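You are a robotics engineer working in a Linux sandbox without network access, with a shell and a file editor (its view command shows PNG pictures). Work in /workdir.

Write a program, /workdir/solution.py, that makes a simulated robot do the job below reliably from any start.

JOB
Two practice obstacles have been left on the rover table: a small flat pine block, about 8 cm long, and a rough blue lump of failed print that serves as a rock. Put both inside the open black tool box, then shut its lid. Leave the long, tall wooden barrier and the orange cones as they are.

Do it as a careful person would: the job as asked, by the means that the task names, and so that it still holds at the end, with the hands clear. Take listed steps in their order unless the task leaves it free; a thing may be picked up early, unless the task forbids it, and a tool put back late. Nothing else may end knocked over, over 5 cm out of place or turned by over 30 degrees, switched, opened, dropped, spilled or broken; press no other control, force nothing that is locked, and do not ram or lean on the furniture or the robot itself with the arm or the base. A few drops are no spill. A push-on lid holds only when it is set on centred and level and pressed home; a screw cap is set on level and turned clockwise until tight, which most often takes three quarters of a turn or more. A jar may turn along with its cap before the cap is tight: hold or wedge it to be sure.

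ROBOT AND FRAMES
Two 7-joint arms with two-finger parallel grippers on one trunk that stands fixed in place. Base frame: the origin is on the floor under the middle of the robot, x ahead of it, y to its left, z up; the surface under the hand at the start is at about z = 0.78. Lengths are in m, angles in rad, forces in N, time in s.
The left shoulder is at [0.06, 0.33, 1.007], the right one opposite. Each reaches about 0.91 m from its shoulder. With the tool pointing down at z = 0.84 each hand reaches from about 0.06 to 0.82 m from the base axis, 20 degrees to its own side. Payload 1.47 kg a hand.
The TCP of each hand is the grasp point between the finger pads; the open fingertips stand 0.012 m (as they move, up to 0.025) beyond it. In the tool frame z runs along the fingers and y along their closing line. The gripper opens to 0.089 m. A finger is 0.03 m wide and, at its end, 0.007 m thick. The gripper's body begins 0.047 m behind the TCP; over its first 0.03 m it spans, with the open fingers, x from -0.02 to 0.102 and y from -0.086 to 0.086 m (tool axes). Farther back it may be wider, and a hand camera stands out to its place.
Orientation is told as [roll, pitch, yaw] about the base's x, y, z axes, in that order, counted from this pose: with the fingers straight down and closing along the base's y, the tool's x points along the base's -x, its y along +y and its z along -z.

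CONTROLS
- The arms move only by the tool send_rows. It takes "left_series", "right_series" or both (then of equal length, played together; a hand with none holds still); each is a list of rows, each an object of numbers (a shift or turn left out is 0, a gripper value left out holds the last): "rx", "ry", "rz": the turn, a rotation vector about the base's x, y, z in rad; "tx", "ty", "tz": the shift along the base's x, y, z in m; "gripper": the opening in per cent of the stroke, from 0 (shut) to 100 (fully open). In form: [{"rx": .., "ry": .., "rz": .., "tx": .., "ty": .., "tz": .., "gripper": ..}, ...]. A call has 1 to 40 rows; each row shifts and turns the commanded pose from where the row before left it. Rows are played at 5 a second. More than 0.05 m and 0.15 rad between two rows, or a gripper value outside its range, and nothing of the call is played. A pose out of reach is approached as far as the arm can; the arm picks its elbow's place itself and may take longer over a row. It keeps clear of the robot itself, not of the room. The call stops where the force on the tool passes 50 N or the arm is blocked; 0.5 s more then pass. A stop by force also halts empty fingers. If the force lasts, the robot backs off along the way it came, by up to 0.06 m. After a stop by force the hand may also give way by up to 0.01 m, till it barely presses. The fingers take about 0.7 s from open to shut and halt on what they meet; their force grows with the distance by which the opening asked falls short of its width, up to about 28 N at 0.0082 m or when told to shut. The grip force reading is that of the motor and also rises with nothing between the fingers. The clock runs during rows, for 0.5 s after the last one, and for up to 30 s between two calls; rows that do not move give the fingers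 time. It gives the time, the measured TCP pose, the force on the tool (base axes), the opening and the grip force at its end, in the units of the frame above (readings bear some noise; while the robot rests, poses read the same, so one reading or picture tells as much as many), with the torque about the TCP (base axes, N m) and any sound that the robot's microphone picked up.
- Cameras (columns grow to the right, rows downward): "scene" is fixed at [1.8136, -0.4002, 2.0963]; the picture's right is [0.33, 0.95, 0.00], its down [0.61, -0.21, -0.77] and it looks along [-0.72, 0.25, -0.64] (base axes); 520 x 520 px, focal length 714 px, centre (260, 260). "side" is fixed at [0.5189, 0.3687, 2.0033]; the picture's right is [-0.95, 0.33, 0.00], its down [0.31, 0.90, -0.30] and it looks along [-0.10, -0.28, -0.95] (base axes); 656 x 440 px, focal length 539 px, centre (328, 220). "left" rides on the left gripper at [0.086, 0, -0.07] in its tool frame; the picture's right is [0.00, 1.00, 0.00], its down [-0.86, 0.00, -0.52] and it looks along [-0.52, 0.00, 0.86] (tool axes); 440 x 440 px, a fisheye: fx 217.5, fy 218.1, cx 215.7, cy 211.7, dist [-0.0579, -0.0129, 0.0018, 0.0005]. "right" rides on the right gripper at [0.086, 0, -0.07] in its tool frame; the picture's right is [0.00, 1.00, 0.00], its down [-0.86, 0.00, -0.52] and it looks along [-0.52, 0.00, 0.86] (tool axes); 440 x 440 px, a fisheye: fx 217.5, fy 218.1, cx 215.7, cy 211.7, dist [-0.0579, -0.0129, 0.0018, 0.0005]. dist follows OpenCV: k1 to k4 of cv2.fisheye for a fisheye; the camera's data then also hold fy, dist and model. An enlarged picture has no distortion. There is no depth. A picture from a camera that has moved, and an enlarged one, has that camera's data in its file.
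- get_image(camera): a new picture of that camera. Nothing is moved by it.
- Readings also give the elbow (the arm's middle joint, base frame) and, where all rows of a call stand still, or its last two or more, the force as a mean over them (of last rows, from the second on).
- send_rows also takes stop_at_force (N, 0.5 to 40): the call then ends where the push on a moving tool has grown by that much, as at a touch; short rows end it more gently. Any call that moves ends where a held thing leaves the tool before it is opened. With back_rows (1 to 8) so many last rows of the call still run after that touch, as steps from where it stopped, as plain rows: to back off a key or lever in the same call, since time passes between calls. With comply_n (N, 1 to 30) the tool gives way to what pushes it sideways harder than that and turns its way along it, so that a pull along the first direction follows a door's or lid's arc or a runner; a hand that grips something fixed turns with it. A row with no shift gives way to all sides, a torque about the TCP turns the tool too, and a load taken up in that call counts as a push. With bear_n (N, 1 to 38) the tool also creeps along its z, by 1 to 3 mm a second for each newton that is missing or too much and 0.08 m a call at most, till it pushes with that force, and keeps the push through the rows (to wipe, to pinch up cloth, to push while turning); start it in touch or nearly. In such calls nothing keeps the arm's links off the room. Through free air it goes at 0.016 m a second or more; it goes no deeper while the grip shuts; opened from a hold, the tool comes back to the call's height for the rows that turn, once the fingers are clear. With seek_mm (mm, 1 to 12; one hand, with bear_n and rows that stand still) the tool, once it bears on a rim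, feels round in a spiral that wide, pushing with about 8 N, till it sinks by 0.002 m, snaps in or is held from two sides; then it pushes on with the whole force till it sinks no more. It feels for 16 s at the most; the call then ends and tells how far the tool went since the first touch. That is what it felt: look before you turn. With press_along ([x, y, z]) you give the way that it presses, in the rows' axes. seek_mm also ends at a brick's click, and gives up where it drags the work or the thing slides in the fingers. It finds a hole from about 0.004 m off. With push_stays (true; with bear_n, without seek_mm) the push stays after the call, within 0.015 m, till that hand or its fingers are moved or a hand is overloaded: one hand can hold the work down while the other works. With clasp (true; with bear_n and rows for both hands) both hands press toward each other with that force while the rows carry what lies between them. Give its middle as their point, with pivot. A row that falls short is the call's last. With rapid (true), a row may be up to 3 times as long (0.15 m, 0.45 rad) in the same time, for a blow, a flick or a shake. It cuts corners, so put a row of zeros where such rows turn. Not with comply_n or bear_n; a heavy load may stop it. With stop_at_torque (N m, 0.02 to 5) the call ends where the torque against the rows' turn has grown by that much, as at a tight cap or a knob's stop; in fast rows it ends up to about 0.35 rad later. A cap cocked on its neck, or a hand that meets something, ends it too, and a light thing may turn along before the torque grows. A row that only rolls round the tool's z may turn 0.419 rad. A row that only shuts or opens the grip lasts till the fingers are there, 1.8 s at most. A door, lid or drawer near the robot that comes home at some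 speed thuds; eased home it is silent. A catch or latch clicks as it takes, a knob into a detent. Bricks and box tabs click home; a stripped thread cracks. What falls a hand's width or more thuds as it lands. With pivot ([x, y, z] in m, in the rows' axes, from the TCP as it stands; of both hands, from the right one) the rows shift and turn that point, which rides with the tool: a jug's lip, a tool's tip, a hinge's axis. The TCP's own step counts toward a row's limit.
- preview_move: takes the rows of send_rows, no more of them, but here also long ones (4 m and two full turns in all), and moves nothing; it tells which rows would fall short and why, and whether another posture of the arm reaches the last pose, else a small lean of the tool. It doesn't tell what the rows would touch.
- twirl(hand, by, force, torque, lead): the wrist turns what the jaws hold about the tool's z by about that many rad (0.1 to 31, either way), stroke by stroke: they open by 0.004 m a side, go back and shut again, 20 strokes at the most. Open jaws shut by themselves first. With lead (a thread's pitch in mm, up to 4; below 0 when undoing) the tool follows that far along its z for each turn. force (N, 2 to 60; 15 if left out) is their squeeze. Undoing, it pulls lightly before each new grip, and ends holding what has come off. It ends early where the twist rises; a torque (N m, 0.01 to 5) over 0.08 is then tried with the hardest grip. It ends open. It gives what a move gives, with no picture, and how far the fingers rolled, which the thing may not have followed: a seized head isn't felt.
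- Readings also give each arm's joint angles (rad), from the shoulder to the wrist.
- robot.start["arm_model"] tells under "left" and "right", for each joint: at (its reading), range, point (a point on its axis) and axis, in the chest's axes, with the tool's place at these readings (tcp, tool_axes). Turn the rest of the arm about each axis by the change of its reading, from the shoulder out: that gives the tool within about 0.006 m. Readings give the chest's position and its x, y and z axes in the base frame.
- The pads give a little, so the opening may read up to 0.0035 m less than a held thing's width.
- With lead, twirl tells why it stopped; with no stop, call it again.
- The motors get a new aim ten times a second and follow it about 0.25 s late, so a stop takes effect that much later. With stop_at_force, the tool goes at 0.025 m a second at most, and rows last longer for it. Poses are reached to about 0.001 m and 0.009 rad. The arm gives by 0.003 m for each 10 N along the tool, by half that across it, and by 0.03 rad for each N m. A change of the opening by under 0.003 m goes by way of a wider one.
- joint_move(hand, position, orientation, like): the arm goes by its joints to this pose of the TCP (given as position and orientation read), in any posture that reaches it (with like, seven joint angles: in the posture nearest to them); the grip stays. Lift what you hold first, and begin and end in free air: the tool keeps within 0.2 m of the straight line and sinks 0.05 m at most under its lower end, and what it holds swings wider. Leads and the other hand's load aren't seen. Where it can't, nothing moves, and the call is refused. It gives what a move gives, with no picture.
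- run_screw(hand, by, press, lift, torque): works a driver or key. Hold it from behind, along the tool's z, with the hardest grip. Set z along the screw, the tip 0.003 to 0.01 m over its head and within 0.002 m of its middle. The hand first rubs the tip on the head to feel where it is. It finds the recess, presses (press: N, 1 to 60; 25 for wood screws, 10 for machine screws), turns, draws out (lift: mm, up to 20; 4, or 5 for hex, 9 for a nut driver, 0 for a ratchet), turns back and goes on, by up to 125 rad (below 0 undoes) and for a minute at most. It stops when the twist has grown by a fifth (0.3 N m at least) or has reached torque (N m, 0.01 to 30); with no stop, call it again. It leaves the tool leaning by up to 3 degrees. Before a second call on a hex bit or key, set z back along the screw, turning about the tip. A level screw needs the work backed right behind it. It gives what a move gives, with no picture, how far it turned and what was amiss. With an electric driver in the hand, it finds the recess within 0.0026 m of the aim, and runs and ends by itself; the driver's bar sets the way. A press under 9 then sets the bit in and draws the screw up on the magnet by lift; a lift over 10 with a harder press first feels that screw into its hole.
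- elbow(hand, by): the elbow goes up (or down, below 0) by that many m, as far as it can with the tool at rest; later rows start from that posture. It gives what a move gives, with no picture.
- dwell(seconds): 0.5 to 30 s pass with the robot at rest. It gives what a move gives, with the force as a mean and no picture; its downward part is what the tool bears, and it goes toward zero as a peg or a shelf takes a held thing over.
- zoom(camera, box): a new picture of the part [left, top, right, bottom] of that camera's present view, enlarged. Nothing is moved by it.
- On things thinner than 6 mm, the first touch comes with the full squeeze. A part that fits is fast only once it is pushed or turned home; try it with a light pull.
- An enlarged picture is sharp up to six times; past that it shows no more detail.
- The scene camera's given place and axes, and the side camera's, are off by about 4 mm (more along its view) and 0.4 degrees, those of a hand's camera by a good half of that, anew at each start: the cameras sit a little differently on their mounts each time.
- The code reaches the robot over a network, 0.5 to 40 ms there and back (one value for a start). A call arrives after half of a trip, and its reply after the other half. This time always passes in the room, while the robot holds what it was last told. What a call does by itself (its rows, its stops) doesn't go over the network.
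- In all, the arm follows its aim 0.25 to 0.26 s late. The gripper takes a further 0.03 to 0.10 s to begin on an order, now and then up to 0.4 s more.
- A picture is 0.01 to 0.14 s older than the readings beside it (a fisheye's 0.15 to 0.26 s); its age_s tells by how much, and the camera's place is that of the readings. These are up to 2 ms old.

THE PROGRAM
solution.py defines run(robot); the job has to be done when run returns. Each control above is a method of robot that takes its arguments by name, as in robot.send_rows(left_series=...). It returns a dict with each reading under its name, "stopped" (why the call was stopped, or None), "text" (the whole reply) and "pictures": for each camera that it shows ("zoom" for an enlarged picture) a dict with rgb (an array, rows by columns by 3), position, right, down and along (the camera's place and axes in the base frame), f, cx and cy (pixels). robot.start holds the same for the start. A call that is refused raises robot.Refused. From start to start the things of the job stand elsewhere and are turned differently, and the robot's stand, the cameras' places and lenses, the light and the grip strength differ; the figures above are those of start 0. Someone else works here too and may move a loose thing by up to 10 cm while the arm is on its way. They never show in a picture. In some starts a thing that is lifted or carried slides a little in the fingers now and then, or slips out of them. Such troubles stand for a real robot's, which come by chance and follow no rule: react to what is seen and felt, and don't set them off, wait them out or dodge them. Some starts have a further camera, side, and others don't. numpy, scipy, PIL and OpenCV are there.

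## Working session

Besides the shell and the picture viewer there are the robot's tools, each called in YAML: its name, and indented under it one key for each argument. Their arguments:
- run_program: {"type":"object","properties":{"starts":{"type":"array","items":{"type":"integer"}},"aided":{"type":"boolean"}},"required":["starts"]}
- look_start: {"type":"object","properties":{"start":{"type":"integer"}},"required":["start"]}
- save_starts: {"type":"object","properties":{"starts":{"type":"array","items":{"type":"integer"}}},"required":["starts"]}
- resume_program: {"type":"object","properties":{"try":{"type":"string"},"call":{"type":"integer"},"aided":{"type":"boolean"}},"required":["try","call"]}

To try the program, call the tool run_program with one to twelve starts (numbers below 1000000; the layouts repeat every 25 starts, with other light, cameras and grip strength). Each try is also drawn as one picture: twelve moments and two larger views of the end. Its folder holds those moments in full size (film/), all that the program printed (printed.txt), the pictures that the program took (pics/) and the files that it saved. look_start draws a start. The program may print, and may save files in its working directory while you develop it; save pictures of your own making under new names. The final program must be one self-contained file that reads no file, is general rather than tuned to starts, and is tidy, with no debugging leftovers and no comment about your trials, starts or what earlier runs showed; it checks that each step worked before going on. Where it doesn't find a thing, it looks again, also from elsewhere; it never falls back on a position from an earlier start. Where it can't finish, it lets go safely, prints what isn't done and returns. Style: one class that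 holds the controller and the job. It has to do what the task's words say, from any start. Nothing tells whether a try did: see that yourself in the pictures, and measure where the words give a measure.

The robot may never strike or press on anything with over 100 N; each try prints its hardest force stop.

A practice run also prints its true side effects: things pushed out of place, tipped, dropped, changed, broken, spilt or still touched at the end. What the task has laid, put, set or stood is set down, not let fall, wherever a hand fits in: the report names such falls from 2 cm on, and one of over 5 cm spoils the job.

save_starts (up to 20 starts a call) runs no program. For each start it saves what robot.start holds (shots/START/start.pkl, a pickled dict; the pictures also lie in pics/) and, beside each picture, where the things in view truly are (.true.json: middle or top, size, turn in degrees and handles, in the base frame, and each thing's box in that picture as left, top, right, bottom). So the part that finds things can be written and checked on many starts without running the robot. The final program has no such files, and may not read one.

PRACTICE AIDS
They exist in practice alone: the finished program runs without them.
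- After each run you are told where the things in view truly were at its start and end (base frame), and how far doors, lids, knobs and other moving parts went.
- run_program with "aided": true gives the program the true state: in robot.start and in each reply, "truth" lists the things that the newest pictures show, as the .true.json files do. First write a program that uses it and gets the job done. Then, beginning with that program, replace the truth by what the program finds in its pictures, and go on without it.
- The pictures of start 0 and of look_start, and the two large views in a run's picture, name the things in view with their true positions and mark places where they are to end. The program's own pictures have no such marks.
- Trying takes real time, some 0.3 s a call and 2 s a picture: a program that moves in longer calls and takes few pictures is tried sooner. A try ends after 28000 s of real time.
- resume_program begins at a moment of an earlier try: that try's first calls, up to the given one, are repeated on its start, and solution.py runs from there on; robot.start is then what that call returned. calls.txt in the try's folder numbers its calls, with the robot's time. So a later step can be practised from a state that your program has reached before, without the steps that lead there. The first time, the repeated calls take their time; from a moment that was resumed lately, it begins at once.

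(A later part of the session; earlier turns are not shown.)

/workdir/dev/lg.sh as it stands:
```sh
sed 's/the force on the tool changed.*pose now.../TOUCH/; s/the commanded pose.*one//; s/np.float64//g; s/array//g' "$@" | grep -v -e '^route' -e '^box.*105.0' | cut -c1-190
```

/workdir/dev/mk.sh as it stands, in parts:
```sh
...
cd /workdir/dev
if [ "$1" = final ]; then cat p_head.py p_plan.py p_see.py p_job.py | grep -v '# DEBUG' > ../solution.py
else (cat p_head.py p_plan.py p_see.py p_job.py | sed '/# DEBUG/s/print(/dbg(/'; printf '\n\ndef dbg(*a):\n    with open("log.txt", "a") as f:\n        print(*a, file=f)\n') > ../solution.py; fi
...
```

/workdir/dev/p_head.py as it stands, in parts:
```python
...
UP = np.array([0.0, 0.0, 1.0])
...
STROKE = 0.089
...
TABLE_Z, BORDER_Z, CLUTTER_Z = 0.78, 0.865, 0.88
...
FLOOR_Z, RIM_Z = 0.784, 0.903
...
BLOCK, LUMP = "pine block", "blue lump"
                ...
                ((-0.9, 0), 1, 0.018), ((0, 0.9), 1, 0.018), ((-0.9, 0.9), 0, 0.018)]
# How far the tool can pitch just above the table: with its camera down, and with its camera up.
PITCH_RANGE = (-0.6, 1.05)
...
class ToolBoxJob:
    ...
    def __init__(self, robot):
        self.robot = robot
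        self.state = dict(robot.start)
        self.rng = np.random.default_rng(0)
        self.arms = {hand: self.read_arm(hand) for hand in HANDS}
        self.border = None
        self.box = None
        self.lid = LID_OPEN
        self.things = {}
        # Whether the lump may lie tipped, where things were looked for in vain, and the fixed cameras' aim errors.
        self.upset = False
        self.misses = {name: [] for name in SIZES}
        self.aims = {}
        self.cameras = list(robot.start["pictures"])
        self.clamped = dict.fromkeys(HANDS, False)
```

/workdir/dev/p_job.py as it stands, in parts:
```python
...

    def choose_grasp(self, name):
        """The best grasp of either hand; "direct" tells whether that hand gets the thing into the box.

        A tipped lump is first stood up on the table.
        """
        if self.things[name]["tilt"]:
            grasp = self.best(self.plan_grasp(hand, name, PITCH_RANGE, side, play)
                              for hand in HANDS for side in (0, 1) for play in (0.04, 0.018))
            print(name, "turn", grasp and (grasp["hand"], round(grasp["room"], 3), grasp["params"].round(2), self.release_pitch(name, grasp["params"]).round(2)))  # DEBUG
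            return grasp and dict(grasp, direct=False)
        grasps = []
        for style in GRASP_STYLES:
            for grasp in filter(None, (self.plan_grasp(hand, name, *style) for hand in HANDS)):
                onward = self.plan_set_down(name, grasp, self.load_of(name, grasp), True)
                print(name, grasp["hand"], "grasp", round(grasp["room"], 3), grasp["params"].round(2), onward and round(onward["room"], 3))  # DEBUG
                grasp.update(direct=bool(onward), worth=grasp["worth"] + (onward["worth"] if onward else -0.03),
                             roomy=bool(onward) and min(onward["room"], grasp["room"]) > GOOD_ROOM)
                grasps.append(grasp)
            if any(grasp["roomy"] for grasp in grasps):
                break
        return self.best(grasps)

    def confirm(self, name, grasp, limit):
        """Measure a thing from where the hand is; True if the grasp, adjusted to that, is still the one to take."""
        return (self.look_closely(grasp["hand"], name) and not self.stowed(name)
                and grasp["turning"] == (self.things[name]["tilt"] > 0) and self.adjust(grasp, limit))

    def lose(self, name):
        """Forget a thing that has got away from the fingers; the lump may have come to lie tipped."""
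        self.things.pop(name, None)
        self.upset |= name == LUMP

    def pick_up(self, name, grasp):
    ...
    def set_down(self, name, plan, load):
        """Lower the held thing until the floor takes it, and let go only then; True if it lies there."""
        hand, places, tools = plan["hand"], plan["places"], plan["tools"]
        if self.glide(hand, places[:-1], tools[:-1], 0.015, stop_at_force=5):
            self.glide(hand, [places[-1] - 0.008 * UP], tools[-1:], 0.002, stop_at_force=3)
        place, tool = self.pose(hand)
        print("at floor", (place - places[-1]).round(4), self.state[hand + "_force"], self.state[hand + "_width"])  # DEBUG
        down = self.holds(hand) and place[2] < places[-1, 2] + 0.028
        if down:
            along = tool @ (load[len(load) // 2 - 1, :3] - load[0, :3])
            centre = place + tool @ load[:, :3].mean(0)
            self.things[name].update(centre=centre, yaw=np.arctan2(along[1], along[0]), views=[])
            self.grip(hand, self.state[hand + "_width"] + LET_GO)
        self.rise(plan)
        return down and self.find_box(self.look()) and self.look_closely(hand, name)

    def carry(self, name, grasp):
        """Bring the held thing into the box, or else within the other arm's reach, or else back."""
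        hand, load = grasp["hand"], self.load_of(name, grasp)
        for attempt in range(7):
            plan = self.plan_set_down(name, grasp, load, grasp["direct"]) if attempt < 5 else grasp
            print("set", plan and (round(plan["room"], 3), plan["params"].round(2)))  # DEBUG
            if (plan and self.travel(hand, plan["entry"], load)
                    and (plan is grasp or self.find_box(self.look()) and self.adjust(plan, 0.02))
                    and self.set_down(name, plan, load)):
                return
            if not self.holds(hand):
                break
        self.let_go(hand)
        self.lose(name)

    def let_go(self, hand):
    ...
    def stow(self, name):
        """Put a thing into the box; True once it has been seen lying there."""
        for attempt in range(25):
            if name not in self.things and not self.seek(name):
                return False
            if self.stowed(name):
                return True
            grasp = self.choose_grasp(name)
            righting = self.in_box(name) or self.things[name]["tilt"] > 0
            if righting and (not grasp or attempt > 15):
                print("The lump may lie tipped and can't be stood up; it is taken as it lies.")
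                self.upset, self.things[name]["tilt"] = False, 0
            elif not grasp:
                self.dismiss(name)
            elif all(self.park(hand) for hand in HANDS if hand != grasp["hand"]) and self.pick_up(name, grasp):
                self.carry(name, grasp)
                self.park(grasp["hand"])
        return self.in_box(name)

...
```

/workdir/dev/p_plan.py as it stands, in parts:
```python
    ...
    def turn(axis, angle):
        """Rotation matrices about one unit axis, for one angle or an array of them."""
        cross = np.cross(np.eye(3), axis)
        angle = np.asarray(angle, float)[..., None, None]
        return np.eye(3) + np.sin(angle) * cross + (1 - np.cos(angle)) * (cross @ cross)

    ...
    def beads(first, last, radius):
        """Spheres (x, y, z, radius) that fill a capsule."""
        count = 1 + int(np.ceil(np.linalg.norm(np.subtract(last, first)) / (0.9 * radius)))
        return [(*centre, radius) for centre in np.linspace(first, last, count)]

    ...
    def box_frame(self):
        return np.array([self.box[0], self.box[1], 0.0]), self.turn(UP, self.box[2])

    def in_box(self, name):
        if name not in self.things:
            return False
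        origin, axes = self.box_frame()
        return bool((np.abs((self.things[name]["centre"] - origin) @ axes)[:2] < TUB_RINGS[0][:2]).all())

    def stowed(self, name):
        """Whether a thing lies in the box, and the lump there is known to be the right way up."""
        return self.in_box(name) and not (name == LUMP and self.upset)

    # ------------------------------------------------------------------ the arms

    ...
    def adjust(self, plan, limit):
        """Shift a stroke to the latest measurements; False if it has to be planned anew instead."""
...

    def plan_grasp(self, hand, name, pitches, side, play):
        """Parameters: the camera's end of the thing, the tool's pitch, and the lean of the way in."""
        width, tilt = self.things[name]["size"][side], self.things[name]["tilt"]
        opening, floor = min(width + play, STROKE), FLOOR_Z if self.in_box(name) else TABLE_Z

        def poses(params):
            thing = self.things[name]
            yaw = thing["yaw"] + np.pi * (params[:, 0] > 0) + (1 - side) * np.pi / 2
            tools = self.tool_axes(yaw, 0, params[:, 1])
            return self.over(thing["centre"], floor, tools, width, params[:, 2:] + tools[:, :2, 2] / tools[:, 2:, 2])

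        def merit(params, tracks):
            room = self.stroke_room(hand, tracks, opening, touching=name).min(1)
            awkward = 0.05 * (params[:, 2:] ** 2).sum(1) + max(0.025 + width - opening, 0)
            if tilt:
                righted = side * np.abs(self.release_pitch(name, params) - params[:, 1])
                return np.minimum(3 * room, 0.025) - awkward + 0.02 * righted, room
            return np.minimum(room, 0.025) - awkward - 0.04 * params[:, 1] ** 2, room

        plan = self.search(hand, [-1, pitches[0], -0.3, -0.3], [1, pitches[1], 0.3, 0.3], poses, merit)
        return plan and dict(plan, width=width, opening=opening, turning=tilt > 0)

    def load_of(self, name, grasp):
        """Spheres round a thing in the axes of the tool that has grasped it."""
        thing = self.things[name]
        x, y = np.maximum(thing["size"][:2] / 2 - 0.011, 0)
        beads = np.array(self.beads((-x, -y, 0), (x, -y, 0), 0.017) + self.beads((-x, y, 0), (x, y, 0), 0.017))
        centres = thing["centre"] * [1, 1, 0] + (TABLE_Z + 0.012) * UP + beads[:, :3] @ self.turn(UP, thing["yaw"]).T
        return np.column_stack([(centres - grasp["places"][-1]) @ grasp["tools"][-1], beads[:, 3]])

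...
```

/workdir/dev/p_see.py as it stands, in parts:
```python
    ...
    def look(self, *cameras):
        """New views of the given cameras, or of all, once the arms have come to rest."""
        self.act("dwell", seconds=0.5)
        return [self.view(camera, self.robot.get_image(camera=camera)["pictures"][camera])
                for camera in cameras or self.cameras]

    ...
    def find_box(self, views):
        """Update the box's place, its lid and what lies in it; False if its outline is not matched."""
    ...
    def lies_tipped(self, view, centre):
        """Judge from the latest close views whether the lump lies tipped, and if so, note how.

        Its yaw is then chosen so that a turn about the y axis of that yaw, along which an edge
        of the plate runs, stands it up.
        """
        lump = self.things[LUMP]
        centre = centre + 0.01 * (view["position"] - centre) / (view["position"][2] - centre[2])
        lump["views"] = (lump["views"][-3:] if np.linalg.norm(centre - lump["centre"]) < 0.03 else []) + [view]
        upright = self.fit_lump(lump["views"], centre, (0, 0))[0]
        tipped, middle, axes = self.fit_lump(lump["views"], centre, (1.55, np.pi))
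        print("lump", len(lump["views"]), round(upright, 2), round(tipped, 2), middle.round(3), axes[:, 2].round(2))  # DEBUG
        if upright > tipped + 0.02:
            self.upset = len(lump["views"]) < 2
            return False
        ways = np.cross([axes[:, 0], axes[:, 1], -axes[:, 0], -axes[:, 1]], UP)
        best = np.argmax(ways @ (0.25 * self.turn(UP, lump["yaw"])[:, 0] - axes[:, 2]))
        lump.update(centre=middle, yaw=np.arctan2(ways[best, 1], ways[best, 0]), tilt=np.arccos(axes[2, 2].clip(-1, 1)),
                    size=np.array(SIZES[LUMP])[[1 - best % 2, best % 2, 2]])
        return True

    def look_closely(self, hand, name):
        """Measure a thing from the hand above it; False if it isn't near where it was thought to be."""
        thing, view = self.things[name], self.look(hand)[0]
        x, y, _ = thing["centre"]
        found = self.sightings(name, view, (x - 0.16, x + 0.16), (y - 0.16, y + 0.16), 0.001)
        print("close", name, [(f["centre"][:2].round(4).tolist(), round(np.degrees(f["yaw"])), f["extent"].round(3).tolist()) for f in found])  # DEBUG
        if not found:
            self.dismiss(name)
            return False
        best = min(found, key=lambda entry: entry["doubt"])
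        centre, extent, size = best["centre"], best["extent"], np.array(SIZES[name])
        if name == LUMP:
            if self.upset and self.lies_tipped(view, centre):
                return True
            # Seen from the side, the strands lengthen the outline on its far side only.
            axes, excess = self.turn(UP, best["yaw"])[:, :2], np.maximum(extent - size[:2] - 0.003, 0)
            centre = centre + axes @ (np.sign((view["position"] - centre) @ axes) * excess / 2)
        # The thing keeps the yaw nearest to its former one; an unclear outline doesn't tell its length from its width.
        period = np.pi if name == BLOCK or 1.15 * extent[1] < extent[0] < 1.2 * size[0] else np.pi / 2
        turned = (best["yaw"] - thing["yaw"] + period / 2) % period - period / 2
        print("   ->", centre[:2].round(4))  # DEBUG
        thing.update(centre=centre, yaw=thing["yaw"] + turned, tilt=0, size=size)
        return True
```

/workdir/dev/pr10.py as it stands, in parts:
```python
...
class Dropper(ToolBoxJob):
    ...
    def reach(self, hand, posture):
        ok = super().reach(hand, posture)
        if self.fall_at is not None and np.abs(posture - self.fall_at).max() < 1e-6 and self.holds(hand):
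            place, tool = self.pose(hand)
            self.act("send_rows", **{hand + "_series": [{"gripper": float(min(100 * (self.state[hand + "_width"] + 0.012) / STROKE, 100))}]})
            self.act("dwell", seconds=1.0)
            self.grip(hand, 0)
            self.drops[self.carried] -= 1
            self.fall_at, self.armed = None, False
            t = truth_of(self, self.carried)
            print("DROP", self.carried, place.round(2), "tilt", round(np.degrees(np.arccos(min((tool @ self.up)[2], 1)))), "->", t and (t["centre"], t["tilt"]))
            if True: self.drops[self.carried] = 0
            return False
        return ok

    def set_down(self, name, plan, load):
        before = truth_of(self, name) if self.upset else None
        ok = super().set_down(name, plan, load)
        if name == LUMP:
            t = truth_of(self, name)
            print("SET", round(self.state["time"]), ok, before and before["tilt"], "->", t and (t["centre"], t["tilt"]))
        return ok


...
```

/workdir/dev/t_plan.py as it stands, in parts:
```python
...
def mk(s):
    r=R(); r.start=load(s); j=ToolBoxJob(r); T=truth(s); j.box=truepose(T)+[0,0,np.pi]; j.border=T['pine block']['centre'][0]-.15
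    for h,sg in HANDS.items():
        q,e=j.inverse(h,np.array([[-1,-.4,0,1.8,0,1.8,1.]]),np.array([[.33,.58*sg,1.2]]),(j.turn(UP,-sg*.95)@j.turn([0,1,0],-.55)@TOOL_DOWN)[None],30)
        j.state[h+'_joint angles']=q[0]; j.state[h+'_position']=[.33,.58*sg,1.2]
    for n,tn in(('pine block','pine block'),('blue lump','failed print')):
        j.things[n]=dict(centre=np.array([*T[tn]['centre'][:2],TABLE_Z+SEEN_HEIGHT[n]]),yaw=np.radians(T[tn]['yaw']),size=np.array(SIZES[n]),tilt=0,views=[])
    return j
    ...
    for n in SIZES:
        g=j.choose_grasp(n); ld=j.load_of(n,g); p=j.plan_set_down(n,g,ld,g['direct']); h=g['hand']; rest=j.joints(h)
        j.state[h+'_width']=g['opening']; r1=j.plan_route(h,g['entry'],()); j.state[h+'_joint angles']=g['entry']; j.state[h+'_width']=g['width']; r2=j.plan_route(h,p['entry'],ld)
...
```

```bash
cd /workdir/dev; mkdir -p old/v20 && cp p_*.py old/v20/; python - <<'E'
def sub(f,a,b):
    s=open(f).read(); assert s.count(a)==1,(f,a,s.count(a)); open(f,'w').write(s.replace(a,b))
H,P,S,J='p_head.py','p_plan.py','p_see.py','p_job.py'
sub(H,'''        # Whether the lump may lie tipped, where things were looked for in vain, and the fixed cameras' aim errors.
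        self.upset = False
''','''        # What may lie as it fell, where things were looked for in vain, and the fixed cameras' aim errors.
        self.fallen = set()
''')
sub(H,'''# How far the tool can pitch''','''# Where no grasp square to a thing fits, the fingers may come this far askew; they square it as they shut.
SKEW = 0.6
# How far the tool can pitch''')
sub(P,'''
    def stowed(self, name):
        """Whether a thing lies in the box, and the lump there is known to be the right way up."""
        return self.in_box(name) and not (name == LUMP and self.upset)
''','')
sub(P,'''    def plan_grasp(self, hand, name, pitches, side, play):
        """Parameters: the camera's end of the thing, the tool's pitch, and the lean of the way in."""
        width, tilt = self.things[name]["size"][side], self.things[name]["tilt"]
        opening, floor = min(width + play, STROKE), FLOOR_Z if self.in_box(name) else TABLE_Z
''','''    def plan_grasp(self, hand, name, pitches, side, play, skew):
        """Parameters: the camera's end of the thing, the tool's pitch, the lean of the way in, and the skew."""
        width, tilt = self.things[name]["size"][side], self.things[name]["tilt"]
        skew *= width < STROKE - 0.03
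        opening, floor = min(width + play + 0.03 * skew, STROKE), FLOOR_Z if self.in_box(name) else TABLE_Z
''')
sub(P,'''(1 - side) * np.pi / 2
''','''(1 - side) * np.pi / 2 + params[:, 4]
''')
sub(P,'params[:, 2:] + tools[:, :2, 2]','params[:, 2:4] + tools[:, :2, 2]')
sub(P,'''[-1, pitches[0], -0.3, -0.3], [1, pitches[1], 0.3, 0.3], poses''','''[-1, pitches[0], -0.3, -0.3, -skew], [1, pitches[1], 0.3, 0.3, skew], poses''')
sub(P,'''        centres = thing["centre"] * [1, 1, 0] + (TABLE_Z + 0.012) * UP + beads[:, :3] @ self.turn(UP, thing["yaw"]).T
''','''        squared = self.turn(UP, thing["yaw"] + grasp["params"][4])
        centres = thing["centre"] * [1, 1, 0] + (TABLE_Z + 0.012) * UP + beads[:, :3] @ squared.T
''')
sub(S,'''            self.upset = len(lump["views"]) < 2
''','')
sub(S,'if self.upset and self.lies_tipped','if name in self.fallen and self.lies_tipped')
sub(J,'def choose_grasp(self, name):','def choose_grasp(self, name, skew):')
sub(J,'PITCH_RANGE, side, play)','PITCH_RANGE, side, play, skew)')
sub(J,'self.plan_grasp(hand, name, *style)','self.plan_grasp(hand, name, *style, skew)')
sub(J,'''        return (self.look_closely(grasp["hand"], name) and not self.stowed(name)
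                and grasp["turning"] == (self.things[name]["tilt"] > 0) and self.adjust(grasp, limit))
''','''        return (self.look_closely(grasp["hand"], name) and grasp["turning"] == (self.things[name]["tilt"] > 0)
                and self.adjust(grasp, limit))
''')
sub(J,'''        """Forget a thing that has got away from the fingers; the lump may have come to lie tipped."""
        self.things.pop(name, None)
        self.upset |= name == LUMP
''','''        """Forget the place of a thing that has got away from the fingers; it is to be taken up again."""
        self.things.pop(name, None)
        self.fallen.add(name)
''')
sub(J,'''        return down and self.find_box(self.look()) and self.look_closely(hand, name)
''','''        return down
''')
sub(J,'''                    and self.set_down(name, plan, load)):
                return
''','''                    and self.set_down(name, plan, load)):
                if not grasp["turning"]:
                    self.fallen.discard(name)
                if not (self.find_box(self.look()) and self.look_closely(hand, name)):
                    self.things.pop(name, None)
                return
''')
sub(J,'''            if self.stowed(name):
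                return True
            grasp = self.choose_grasp(name)
            righting = self.in_box(name) or self.things[name]["tilt"] > 0
            if righting and (not grasp or attempt > 15):
                print("The lump may lie tipped and can't be stood up; it is taken as it lies.")
                self.upset, self.things[name]["tilt"] = False, 0
''','''            if self.in_box(name) and name not in self.fallen:
                return True
            grasp = self.choose_grasp(name, 0) or self.choose_grasp(name, SKEW)
            if (self.in_box(name) or self.things[name]["tilt"]) and (not grasp or attempt > 15):
                print(f"Not done: the {name} has fallen and can't be put right, so it stays as it fell.")
                self.fallen.discard(name)
                self.things[name]["tilt"] = 0
''')
sub(J,'''"""Put a thing into the box; True once it has been seen lying there."""''','''"""Set a thing down in the box, also one that has fallen in; True once it has been seen lying there."""''')
for f in ('pr8.py','pr10.py'): sub(f,'if self.upset else None','if name in self.fallen else None')
sub('pr10.py','''        if name == LUMP:
            t = truth''','''        if True:
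            t = truth''')
sub('t_plan.py','j.choose_grasp(n)','j.choose_grasp(n,0)')
E
cat > t_inbox.py <<'E'
from t_plan import *
rng=np.random.default_rng(int(sys.argv[1]))
for s in map(int,sys.argv[2:]):
  out=f'{s:2}'
  for n,tilt in ((BLOCK,0),(LUMP,0),(LUMP,2.0)):
    j=mk(s); th=j.things[n]; o,a=j.box_frame(); del j.things[LUMP if n==BLOCK else BLOCK]
    loc=np.array([rng.uniform(-.13,.13),rng.uniform(-.06,.06)*(.6 if n==BLOCK else 1),.795])
    th.update(centre=o+a@loc,yaw=rng.uniform(-np.pi,np.pi),tilt=tilt)
    g=j.choose_grasp(n,0) or j.choose_grasp(n,SKEW)
    out+=f" | {n[:4]}{'T' if tilt else ' '} {loc[:2]} "+('NONE' if not g else f"{g['hand'][0]} {g['room']*1000:.0f} sk{g['params'][4]:.2f}")
  print(out,flush=True)
E
export OMP_NUM_THREADS=1 OPENBLAS_NUM_THREADS=1; (timeout 560 python t_inbox.py 1 0 1 2 3 4 5 6 7 8 9 > /tmp/a.txt 2>&1 & timeout 560 python t_inbox.py 2 10 11 12 13 14 15 16 17 18 19 > /tmp/b.txt 2>&1; wait); cat /tmp/a.txt /tmp/b.txt; sh probe.sh pr10.py
```

```text
 0 | pine  [0.   0.03] l 5 sk0.00 | blue  [ 0.12 -0.02] l 11 sk0.60 | blueT [ 0.09 -0.01] l 9 sk0.00
 1 | pine  [-0.12  0.02] r 11 sk0.00 | blue  [-0.04  0.03] r 13 sk-0.42 | blueT [-0.01 -0.04] r 8 sk0.56
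 2 | pine  [-0.08 -0.02] l -1 sk0.00 | blue  [-0.06 -0.  ] l 16 sk0.00 | blueT [0.12 0.03] NONE
 3 | pine  [-0.06 -0.02] NONE | blue  [ 0.   -0.05] NONE | blueT [0.07 0.01] r 8 sk0.00
 4 | pine  [-0.12  0.  ] r 9 sk0.00 | blue  [-0.11  0.02] r 12 sk0.44 | blueT [ 0.02 -0.03] l 7 sk0.00
 5 | pine  [0. 0.] r 7 sk0.00 | blue  [-0.09  0.04] r 8 sk0.00 | blueT [ 0.07 -0.04] r 8 sk0.00
 6 | pine  [-0.08 -0.03] NONE | blue  [0.09 0.05] r 2 sk0.00 | blueT [-0.06 -0.06] r -3 sk0.00
 7 | pine  [0.06 0.02] l 2 sk0.00 | blue  [-0.07  0.02] l 17 sk0.00 | blueT [ 0.12 -0.04] r -3 sk-0.60
 8 | pine  [ 0.1  -0.01] NONE | blue  [-0.12  0.02] l 12 sk0.00 | blueT [0.08 0.05] NONE
 9 | pine  [-0.07  0.02] l 15 sk0.00 | blue  [ 0.09 -0.05] NONE | blueT [-0.09 -0.01] l 8 sk0.00
10 | pine  [-0.06 -0.01] l 5 sk0.00 | blue  [-0.11  0.01] r 15 sk0.00 | blueT [-0.08 -0.05] l 8 sk0.00
11 | pine  [0.04 0.  ] l 13 sk0.00 | blue  [-0.02  0.02] l 17 sk0.00 | blueT [0.03 0.06] l -1 sk0.00
12 | pine  [-0.03 -0.02] r 10 sk0.00 | blue  [0.   0.05] r 7 sk-0.29 | blueT [-0.05  0.05] r 8 sk0.00
13 | pine  [ 0.05 -0.03] r 13 sk0.00 | blue  [-0.08  0.05] r 0 sk-0.49 | blueT [0.09 0.02] r 5 sk0.00
14 | pine  [0.   0.01] r -2 sk0.00 | blue  [-0.02  0.05] r -2 sk0.00 | blueT [ 0.09 -0.  ] r 8 sk0.00
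15 | pine  [-0.04  0.  ] l 17 sk0.00 | blue  [-0.1  -0.06] l 1 sk0.00 | blueT [-0.01  0.05] l 6 sk0.00
16 | pine  [-0.03  0.03] l 8 sk0.00 | blue  [ 0.07 -0.01] l 6 sk0.00 | blueT [-0.09 -0.04] l 9 sk0.00
17 | pine  [-0.1  -0.03] r 7 sk0.00 | blue  [-0.1  -0.01] l 17 sk0.00 | blueT [0.03 0.  ] l 8 sk0.00
18 | pine  [0.07 0.01] r 12 sk0.00 | blue  [0.   0.06] r 3 sk0.00 | blueT [0.05 0.01] r 13 sk0.00
19 | pine  [-0.05  0.03] r 6 sk0.00 | blue  [-0.13 -0.02] r 2 sk0.00 | blueT [ 0.09 -0.05] l 6 sk0.00
```

run_program:
  starts: [0,7,10,16,3]
  aided: true

```text
start 0: the program ran to its end; ended at 690 s after 373 calls; force stops 0; side effects: none; picture: runs/027_start0/film.png
truly, at the start (base frame, m): pine block middle [0.39, -0.2, 0.789], turned 180.0 degrees; tool box top [0.709, 0.054, 0.784], turned 132.0 degrees; failed print middle [0.342, 0.334, 0.792], turned 178.0 degrees; tool box lid middle [0.578, -0.062, 0.997], turned to 105.0 degrees (shut 0.0, open 105.0)
truly, at the end (base frame, m): tool box lid middle [0.712, 0.058, 0.947], turned to -0.0 degrees (shut 0.0, open 105.0); rover power switch middle [0.392, 0.754, 0.836], turned to -12.0 degrees (shut -12.0, open 12.0); rover go button middle [0.45, 0.745, 0.838], slid to -0.0 (shut 0.0, open 0.003); marker cone middle [0.42, -0.7, 0.824], turned -95.0 degrees; rover right wheel middle [0.357, 0.76, 0.812], turned to 0.0 degrees (shut 0.0, open 360.0); rover mode dial middle [0.425, 0.835, 0.844], turned to 0.0 degrees (shut 0.0, open 60.0); rover middle [0.425, 0.789, 0.807], turned 0.0 degrees
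truly, parts that move: tool box lid turns from 0 (shut) to 105 (open) degrees: 105 at the start, -0 to 105 on the way, -0 at the end; rover power switch turns from -12 (shut) to 12 (open) degrees: -12 at the start, -12 to -12 on the way, -12 at the end; rover go button slides from 0 (shut) to 3 (open) mm: -0 at the start, -0 to -0 on the way, -0 at the end; rover right wheel turns from 0 (shut) to 360 (open) degrees: 0 at the start, 0 to 0 on the way, 0 at the end; rover mode dial turns from 0 (shut) to 60 (open) degrees: 0 at the start, 0 to 0 on the way, 0 at the end; rover left wheel turns from 0 (shut) to 360 (open) degrees: 0 at the start, 0 to 0 on the way, 0 at the end
DROP pine block [0.67 0.09 0.99] tilt 4 -> ([0.674, 0.09, 0.793], 0)
SET 176 True 5 -> ([0.648, 0.096, 0.793], 0)
DROP blue lump [0.71 0.06 0.98] tilt 7 -> ([0.692, 0.056, 0.796], 0)
SET 617 True 7 -> ([0.739, 0.029, 0.796], 0)
Done: both things are in the tool box and its lid is shut.

start 7: the program ran to its end; ended at 547 s after 329 calls; force stops 0; side effects: none; picture: runs/027_start7/film.png
truly, at the start (base frame, m): pine block middle [0.34, -0.2, 0.789], turned 180.0 degrees; tool box top [0.677, -0.059, 0.784], turned 161.0 degrees; failed print middle [0.256, 0.287, 0.792], turned 36.0 degrees; tool box lid middle [0.619, -0.224, 0.997], turned to 105.0 degrees (shut 0.0, open 105.0)
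truly, at the end (base frame, m): tool box lid middle [0.678, -0.058, 0.947], turned to -0.0 degrees (shut 0.0, open 105.0); rover power switch middle [0.342, 0.754, 0.836], turned to -12.0 degrees (shut -12.0, open 12.0); rover go button middle [0.4, 0.745, 0.838], slid to -0.0 (shut 0.0, open 0.003); marker cone middle [0.37, -0.7, 0.824], turned -95.0 degrees; rover right wheel middle [0.307, 0.76, 0.812], turned to 0.0 degrees (shut 0.0, open 360.0); rover mode dial middle [0.375, 0.835, 0.844], turned to 0.0 degrees (shut 0.0, open 60.0); rover middle [0.375, 0.789, 0.807], turned 0.0 degrees; rover left wheel middle [0.443, 0.76, 0.812], turned to 0.0 degrees (shut 0.0, open 360.0)
truly, parts that move: tool box lid turns from 0 (shut) to 105 (open) degrees: 105 at the start, -0 to 105 on the way, -0 at the end; rover go button slides from 0 (shut) to 3 (open) mm: -0 at the start, -0 to -0 on the way, -0 at the end; rover power switch turns from -12 (shut) to 12 (open) degrees: -12 at the start, -12 to -12 on the way, -12 at the end; rover right wheel turns from 0 (shut) to 360 (open) degrees: 0 at the start, 0 to 0 on the way, 0 at the end; rover mode dial turns from 0 (shut) to 60 (open) degrees: 0 at the start, 0 to 0 on the way, 0 at the end; rover left wheel turns from 0 (shut) to 360 (open) degrees: 0 at the start, 0 to 0 on the way, 0 at the end
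DROP pine block [ 0.65 -0.03  0.98] tilt 7 -> ([0.647, -0.04, 0.793], 0)
SET 167 True 7 -> ([0.639, -0.024, 0.793], 0)
DROP blue lump [ 0.56 -0.03  0.98] tilt 4 -> ([0.583, -0.079, 0.796], 0)
SET 411 True 19 -> ([0.29, 0.145, 0.792], 0)
SET 482 True 8 -> ([0.693, -0.081, 0.796], 0)
Done: both things are in the tool box and its lid is shut.

start 10: the program ran to its end; ended at 561 s after 329 calls; force stops 0; side effects: none; picture: runs/027_start10/film.png
truly, at the start (base frame, m): pine block middle [0.34, -0.2, 0.789], turned 180.0 degrees; tool box top [0.725, 0.037, 0.784], turned -152.0 degrees; failed print middle [0.297, 0.312, 0.792], turned 160.0 degrees; tool box lid middle [0.807, -0.118, 0.997], turned to 105.0 degrees (shut 0.0, open 105.0)
truly, at the end (base frame, m): tool box lid middle [0.726, 0.036, 0.947], turned to -0.0 degrees (shut 0.0, open 105.0); rover power switch middle [0.342, 0.754, 0.836], turned to -12.0 degrees (shut -12.0, open 12.0); rover go button middle [0.4, 0.745, 0.838], slid to -0.0 (shut 0.0, open 0.003); marker cone middle [0.37, -0.7, 0.824], turned -95.0 degrees; rover middle [0.375, 0.789, 0.807], turned 0.0 degrees; rover left wheel middle [0.443, 0.76, 0.812], turned to 0.0 degrees (shut 0.0, open 360.0)
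truly, parts that move: tool box lid turns from 0 (shut) to 105 (open) degrees: 105 at the start, -0 to 105 on the way, -0 at the end; rover go button slides from 0 (shut) to 3 (open) mm: -0 at the start, -0 to -0 on the way, -0 at the end; rover power switch turns from -12 (shut) to 12 (open) degrees: -12 at the start, -12 to -12 on the way, -12 at the end; rover right wheel turns from 0 (shut) to 360 (open) degrees: 0 at the start, 0 to 0 on the way, 0 at the end; rover mode dial turns from 0 (shut) to 60 (open) degrees: 0 at the start, 0 to 0 on the way, 0 at the end; rover left wheel turns from 0 (shut) to 360 (open) degrees: 0 at the start, 0 to 0 on the way, 0 at the end
DROP pine block [ 0.69 -0.    0.98] tilt 7 -> ([0.698, -0.007, 0.793], 0)
SET 222 True 6 -> ([0.669, 0.028, 0.793], 0)
DROP blue lump [0.73 0.02 0.98] tilt 3 -> ([0.732, 0.014, 0.796], 0)
SET 488 True 7 -> ([0.749, 0.022, 0.796], 0)
Done: both things are in the tool box and its lid is shut.

start 16: the program ran to its end; ended at 319 s after 210 calls; force stops 0; side effects: scrap tipped; scrap was dropped, not set down; picture: runs/027_start16/film.png
truly, at the start (base frame, m): pine block middle [0.34, -0.15, 0.789], turned -180.0 degrees; tool box top [0.681, 0.107, 0.784], turned 144.0 degrees; failed print middle [0.423, 0.389, 0.792], turned 113.0 degrees; tool box lid middle [0.579, -0.035, 0.997], turned to 105.0 degrees (shut 0.0, open 105.0)
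truly, at the end (base frame, m): tool box lid middle [0.682, 0.112, 0.947], turned to -0.0 degrees (shut 0.0, open 105.0); marker cone middle [0.37, -0.65, 0.824], turned -95.0 degrees; rover go button middle [0.4, 0.795, 0.838], slid to -0.0 (shut 0.0, open 0.003); rover power switch middle [0.342, 0.804, 0.836], turned to -12.0 degrees (shut -12.0, open 12.0)
truly, parts that move: tool box lid turns from 0 (shut) to 105 (open) degrees: 105 at the start, -0 to 105 on the way, -0 at the end; rover go button slides from 0 (shut) to 3 (open) mm: -0 at the start, -0 to -0 on the way, -0 at the end; rover power switch turns from -12 (shut) to 12 (open) degrees: -12 at the start, -12 to -12 on the way, -12 at the end; rover left wheel turns from 0 (shut) to 360 (open) degrees: 0 at the start, 0 to 0 on the way, 0 at the end; rover right wheel turns from 0 (shut) to 360 (open) degrees: 0 at the start, 0 to 0 on the way, 0 at the end
DROP pine block [0.62 0.17 0.98] tilt 6 -> ([0.618, 0.167, 0.793], 0)
SET 146 True 7 -> ([0.629, 0.165, 0.793], 0)
DROP blue lump [0.67 0.13 0.98] tilt 5 -> ([0.736, -0.022, 0.795], 114)
Not done: the blue lump has fallen and can't be put right, so it stays as it fell.
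Done: both things are in the tool box and its lid is shut.

start 3: the program ran to its end; ended at 294 s after 177 calls; force stops 0; side effects: scrap tipped; scrap was dropped, not set down; picture: runs/027_start3/film.png
truly, at the start (base frame, m): pine block middle [0.34, -0.2, 0.789], turned 180.0 degrees; tool box top [0.748, 0.037, 0.784], turned 84.0 degrees; failed print middle [0.373, 0.223, 0.792], turned 65.0 degrees; tool box lid middle [0.574, 0.055, 0.997], turned to 105.0 degrees (shut 0.0, open 105.0)
truly, at the end (base frame, m): tool box lid middle [0.75, 0.035, 0.947], turned to -0.0 degrees (shut 0.0, open 105.0); rover power switch middle [0.342, 0.754, 0.836], turned to -12.0 degrees (shut -12.0, open 12.0); rover go button middle [0.4, 0.745, 0.838], slid to -0.0 (shut 0.0, open 0.003); marker cone middle [0.37, -0.7, 0.824], turned -95.0 degrees; rover right wheel middle [0.307, 0.76, 0.812], turned to 0.0 degrees (shut 0.0, open 360.0); rover mode dial middle [0.375, 0.835, 0.844], turned to 0.0 degrees (shut 0.0, open 60.0); rover middle [0.375, 0.789, 0.807], turned 0.0 degrees; rover left wheel middle [0.443, 0.76, 0.812], turned to 0.0 degrees (shut 0.0, open 360.0)
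truly, parts that move: tool box lid turns from 0 (shut) to 105 (open) degrees: 105 at the start, -0 to 105 on the way, -0 at the end; rover go button slides from 0 (shut) to 3 (open) mm: -0 at the start, -0 to -0 on the way, -0 at the end; rover power switch turns from -12 (shut) to 12 (open) degrees: -12 at the start, -12 to -12 on the way, -12 at the end; rover right wheel turns from 0 (shut) to 360 (open) degrees: 0 at the start, 0 to 0 on the way, 0 at the end; rover mode dial turns from 0 (shut) to 60 (open) degrees: 0 at the start, 0 to 0 on the way, 0 at the end; rover left wheel turns from 0 (shut) to 360 (open) degrees: 0 at the start, 0 to 0 on the way, 0 at the end
DROP pine block [ 0.71 -0.11  0.98] tilt 11 -> ([0.704, -0.1, 0.793], 0)
Not done: the pine block has fallen and can't be put right, so it stays as it fell.
DROP blue lump [ 0.72 -0.07  0.98] tilt 11 -> ([0.819, 0.008, 0.797], 132)
Not done: the blue lump has fallen and can't be put right, so it stays as it fell.
Done: both things are in the tool box and its lid is shut.
```

```bash
cd /workdir/runs; for s in 0 10; do echo "== $s"; sh ../dev/lg.sh 027_start$s/log.txt | grep -e '^close blue' -e '^lump' -e adjust -e '^lifted' -e '^at ' -e '^  off' -e 'turn' -e '^width' | cut -c1-110 | awk '/close blue/{n++} n>2' | head -64; done
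```

```text
== 0
close blue lump [([0.3435, 0.333], 0, [0.035, 0.029])]
  adjust 0.0015 room 0.0256 0.0145 miss [0.]
close blue lump [([0.3415, 0.333], 0, [0.038, 0.031])]
  adjust 0.002 room 0.0256 0.0108 miss [0.]
lifted 228.8 0.07 [0.9, 0.9, -0.3]
close blue lump [([0.3435, 0.3325], 0, [0.034, 0.03])]
  adjust 0.002 room 0.0384 0.0453 miss [0.]
close blue lump [([0.3425, 0.3325], 0, [0.038, 0.031])]
  adjust 0.001 room 0.0384 0.0453 miss [0.]
at grasp [ 0.0001 -0.0008 -0.0011]
width 0.0298 [-0.6, -0.2, -0.2]
lifted 251.5 0.0298 [0.3, 0.3, -0.5]
close blue lump [([0.6937, 0.0551], -30, [0.04, 0.033])]
lump 1 0.91 0.96 [0.696 0.059 0.801] [-0.13 -0.27 -0.95]
blue lump turn ('left', (0.004), ([-0.16,  0.23, -0.15,  0.01,  0.  ]), (1.05))
close blue lump [([0.6922, 0.0568], -29, [0.038, 0.033])]
lump 2 0.91 0.79 [0.693 0.059 0.799] [-0.35 -0.58 -0.74]
close blue lump [([0.6936, 0.0553], -29, [0.039, 0.033])]
lump 3 0.9 0.8 [0.695 0.059 0.8  ] [-0.54 -0.12 -0.83]
  adjust 0.0013 room 0.0037 0.0037 miss [0.]
close blue lump [([0.6927, 0.0542], -29, [0.039, 0.033])]
lump 4 0.89 0.8 [0.696 0.06  0.798] [-0.44 -0.62 -0.65]
  adjust 0.0011 room 0.0037 0.0037 miss [0.0001]
at grasp [-0.0001 -0.0012  0.0087]
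lifted 376.2 0.0763 [-0.7, -0.6, 0.3]
close blue lump [([0.6936, 0.0551], -30, [0.04, 0.033])]
lump 1 0.92 0.94 [0.695 0.06  0.801] [ 0.21 -0.29 -0.93]
blue lump turn ('left', (0.004), ([-0.74,  0.21, -0.07,  0.02,  0.  ]), (1.05))
close blue lump [([0.6927, 0.057], -29, [0.039, 0.034])]
lump 2 0.91 0.82 [0.693 0.056 0.8  ] [ 0.33  0.5  -0.8 ]
close blue lump [([0.6937, 0.0556], -29, [0.039, 0.033])]
lump 3 0.91 0.86 [0.695 0.059 0.799] [-0.36 -0.59 -0.72]
  adjust 0.0012 room 0.0037 0.0025 miss [0.]
close blue lump [([0.6927, 0.0539], -29, [0.039, 0.033])]
lump 4 0.91 0.81 [0.695 0.06  0.799] [ 0.03 -0.65 -0.76]
  adjust 0.0017 room 0.0037 0.0006 miss [0.]
at grasp [-0.0006 -0.0002  0.0087]
lifted 474.8 0.0761 [-0.5, 0.1, -0.2]
close blue lump [([0.6937, 0.0555], -30, [0.04, 0.033])]
lump 1 0.91 0.96 [0.696 0.06  0.801] [ 0.14 -0.26 -0.95]
blue lump turn ('left', (0.004), ([-0.7 ,  0.23, -0.13,  0.02,  0.  ]), (1.05))
close blue lump [([0.693, 0.0574], -30, [0.038, 0.034])]
lump 2 0.91 0.8 [0.692 0.056 0.8  ] [ 0.19  0.56 -0.81]
close blue lump [([0.6937, 0.0552], -28, [0.04, 0.033])]
lump 3 0.91 0.84 [0.695 0.059 0.799] [-0.35 -0.55 -0.76]
  adjust 0.0666 room 0.0023 -0.0006 miss [0.]
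close blue lump [([0.6921, 0.056], -29, [0.039, 0.033])]
lump 4 0.91 0.8 [0.695 0.059 0.799] [-0.42 -0.56 -0.72]
  adjust 0.0013 room 0.0095 0.0087 miss [0.]
close blue lump [([0.6904, 0.0574], -29, [0.041, 0.033])]
lump 4 0.91 0.75 [0.696 0.054 0.799] [-0.52  0.5  -0.69]
  adjust 0.001 room 0.0095 0.0088 miss [0.]
at grasp [ 0.0003 -0.0009 -0.0011]
width 0.0301 [0.2, -0.5, 0.2]
lifted 596.4 0.0301 [-0.3, 0.0, -2.0]
  adjust 0.0015 room 0.0262 0.0262 miss [0.]
at floor [-0.0009  0.0013  0.0004] [-0.6, -0.4, 0.4] 0.0301
close blue lump [([0.7397, 0.0295], -76, [0.039, 0.033])]
  adjust 0.0004 room 0.0283 0.0283 miss [0.0001]
at handle [ 0.0013 -0.0004  0.0001] [-0.1, 0.6, 0.8]
== 10
close blue lump [([0.7325, 0.0165], 0, [0.039, 0.033])]
lump 1 0.9 0.98 [0.732 0.016 0.802] [-0.09  0.03 -1.  ]
blue lump turn ('left', (0.008), ([-0.2 , -0.6 ,  0.07, -0.04,  0.  ]), (1.05))
close blue lump [([0.7453, 0.0124], 0, [0.045, 0.033])]
lump 2 0.79 0.81 [0.731 0.016 0.802] [-0.1   0.06 -0.99]
  adjust 0.0061 room 0.0084 0.0042 miss [0.]
close blue lump [([0.7584, 0.013], 2, [0.062, 0.036])]
lump 3 0.71 0.78 [0.73  0.015 0.8  ] [-0.16 -0.55 -0.82]
  adjust 0.1343 room 0.0084 -0.2913 miss [1.]
lifted 351.7 0.0701 [-0.9, -0.7, 0.1]
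blue lump turn ('left', (0.005), ([-0.92,  0.32, -0.01,  0.01,  0.  ]), (1.05))
close blue lump [([0.7319, 0.0161], 0, [0.038, 0.033])]
lump 4 0.73 0.8 [0.731 0.015 0.801] [-0.07  0.45 -0.89]
  adjust 0.1212 room 0.0047 -0.2722 miss [1.]
blue lump turn ('left', (0.005), ([ 0.47,  0.44,  0.  , -0.03,  0.  ]), (-0.6))
close blue lump [([0.7322, 0.0157], 0, [0.039, 0.032])]
lump 4 0.74 0.79 [0.732 0.015 0.799] [-0.08 -0.64 -0.76]
  adjust 0.1713 room 0.0048 -0.2719 miss [1.]
blue lump turn ('left', (0.005), ([-0.34,  0.3 , -0.06,  0.01,  0.  ]), (1.05))
close blue lump [([0.7325, 0.0165], 0, [0.039, 0.033])]
lump 4 0.78 0.88 [0.732 0.016 0.802] [-0.15 -0.21 -0.97]
  adjust 0.001 room 0.0046 0.0046 miss [0.]
close blue lump [([0.7322, 0.02], 0, [0.04, 0.037])]
lump 4 0.91 0.94 [0.732 0.016 0.802] [-0.  0. -1.]
  adjust 0.0021 room 0.0046 0.0046 miss [0.]
at grasp [-0.0012  0.0026  0.0092]
lifted 413.5 0.0763 [-0.8, 0.4, 0.5]
close blue lump [([0.733, 0.012], 0, [0.037, 0.032])]
lump 1 0.95 0.92 [0.73  0.013 0.802] [ 0.09  0.08 -0.99]
  adjust 0.0035 room 0.0056 0.0052 miss [0.]
close blue lump [([0.731, 0.0125], 0, [0.038, 0.034])]
lump 2 0.94 0.88 [0.733 0.011 0.802] [-0.2   0.16 -0.97]
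  adjust 0.002 room 0.0056 0.0062 miss [0.]
at grasp [-0.0007 -0.0002 -0.0011]
width 0.0297 [-0.3, 0.0, 0.4]
lifted 467.1 0.0297 [-0.5, -0.4, -0.5]
  adjust 0.0008 room 0.0305 0.0305 miss [0.]
at floor [0.0017 0.0006 0.0001] [-0.2, -0.5, 0.4] 0.0297
close blue lump [([0.7487, 0.02], -10, [0.038, 0.034])]
  adjust 0.0006 room 0.0281 0.0274 miss [0.]
at handle [-0.0007 -0.     -0.0011] [0.2, -0.6, 0.3]
```

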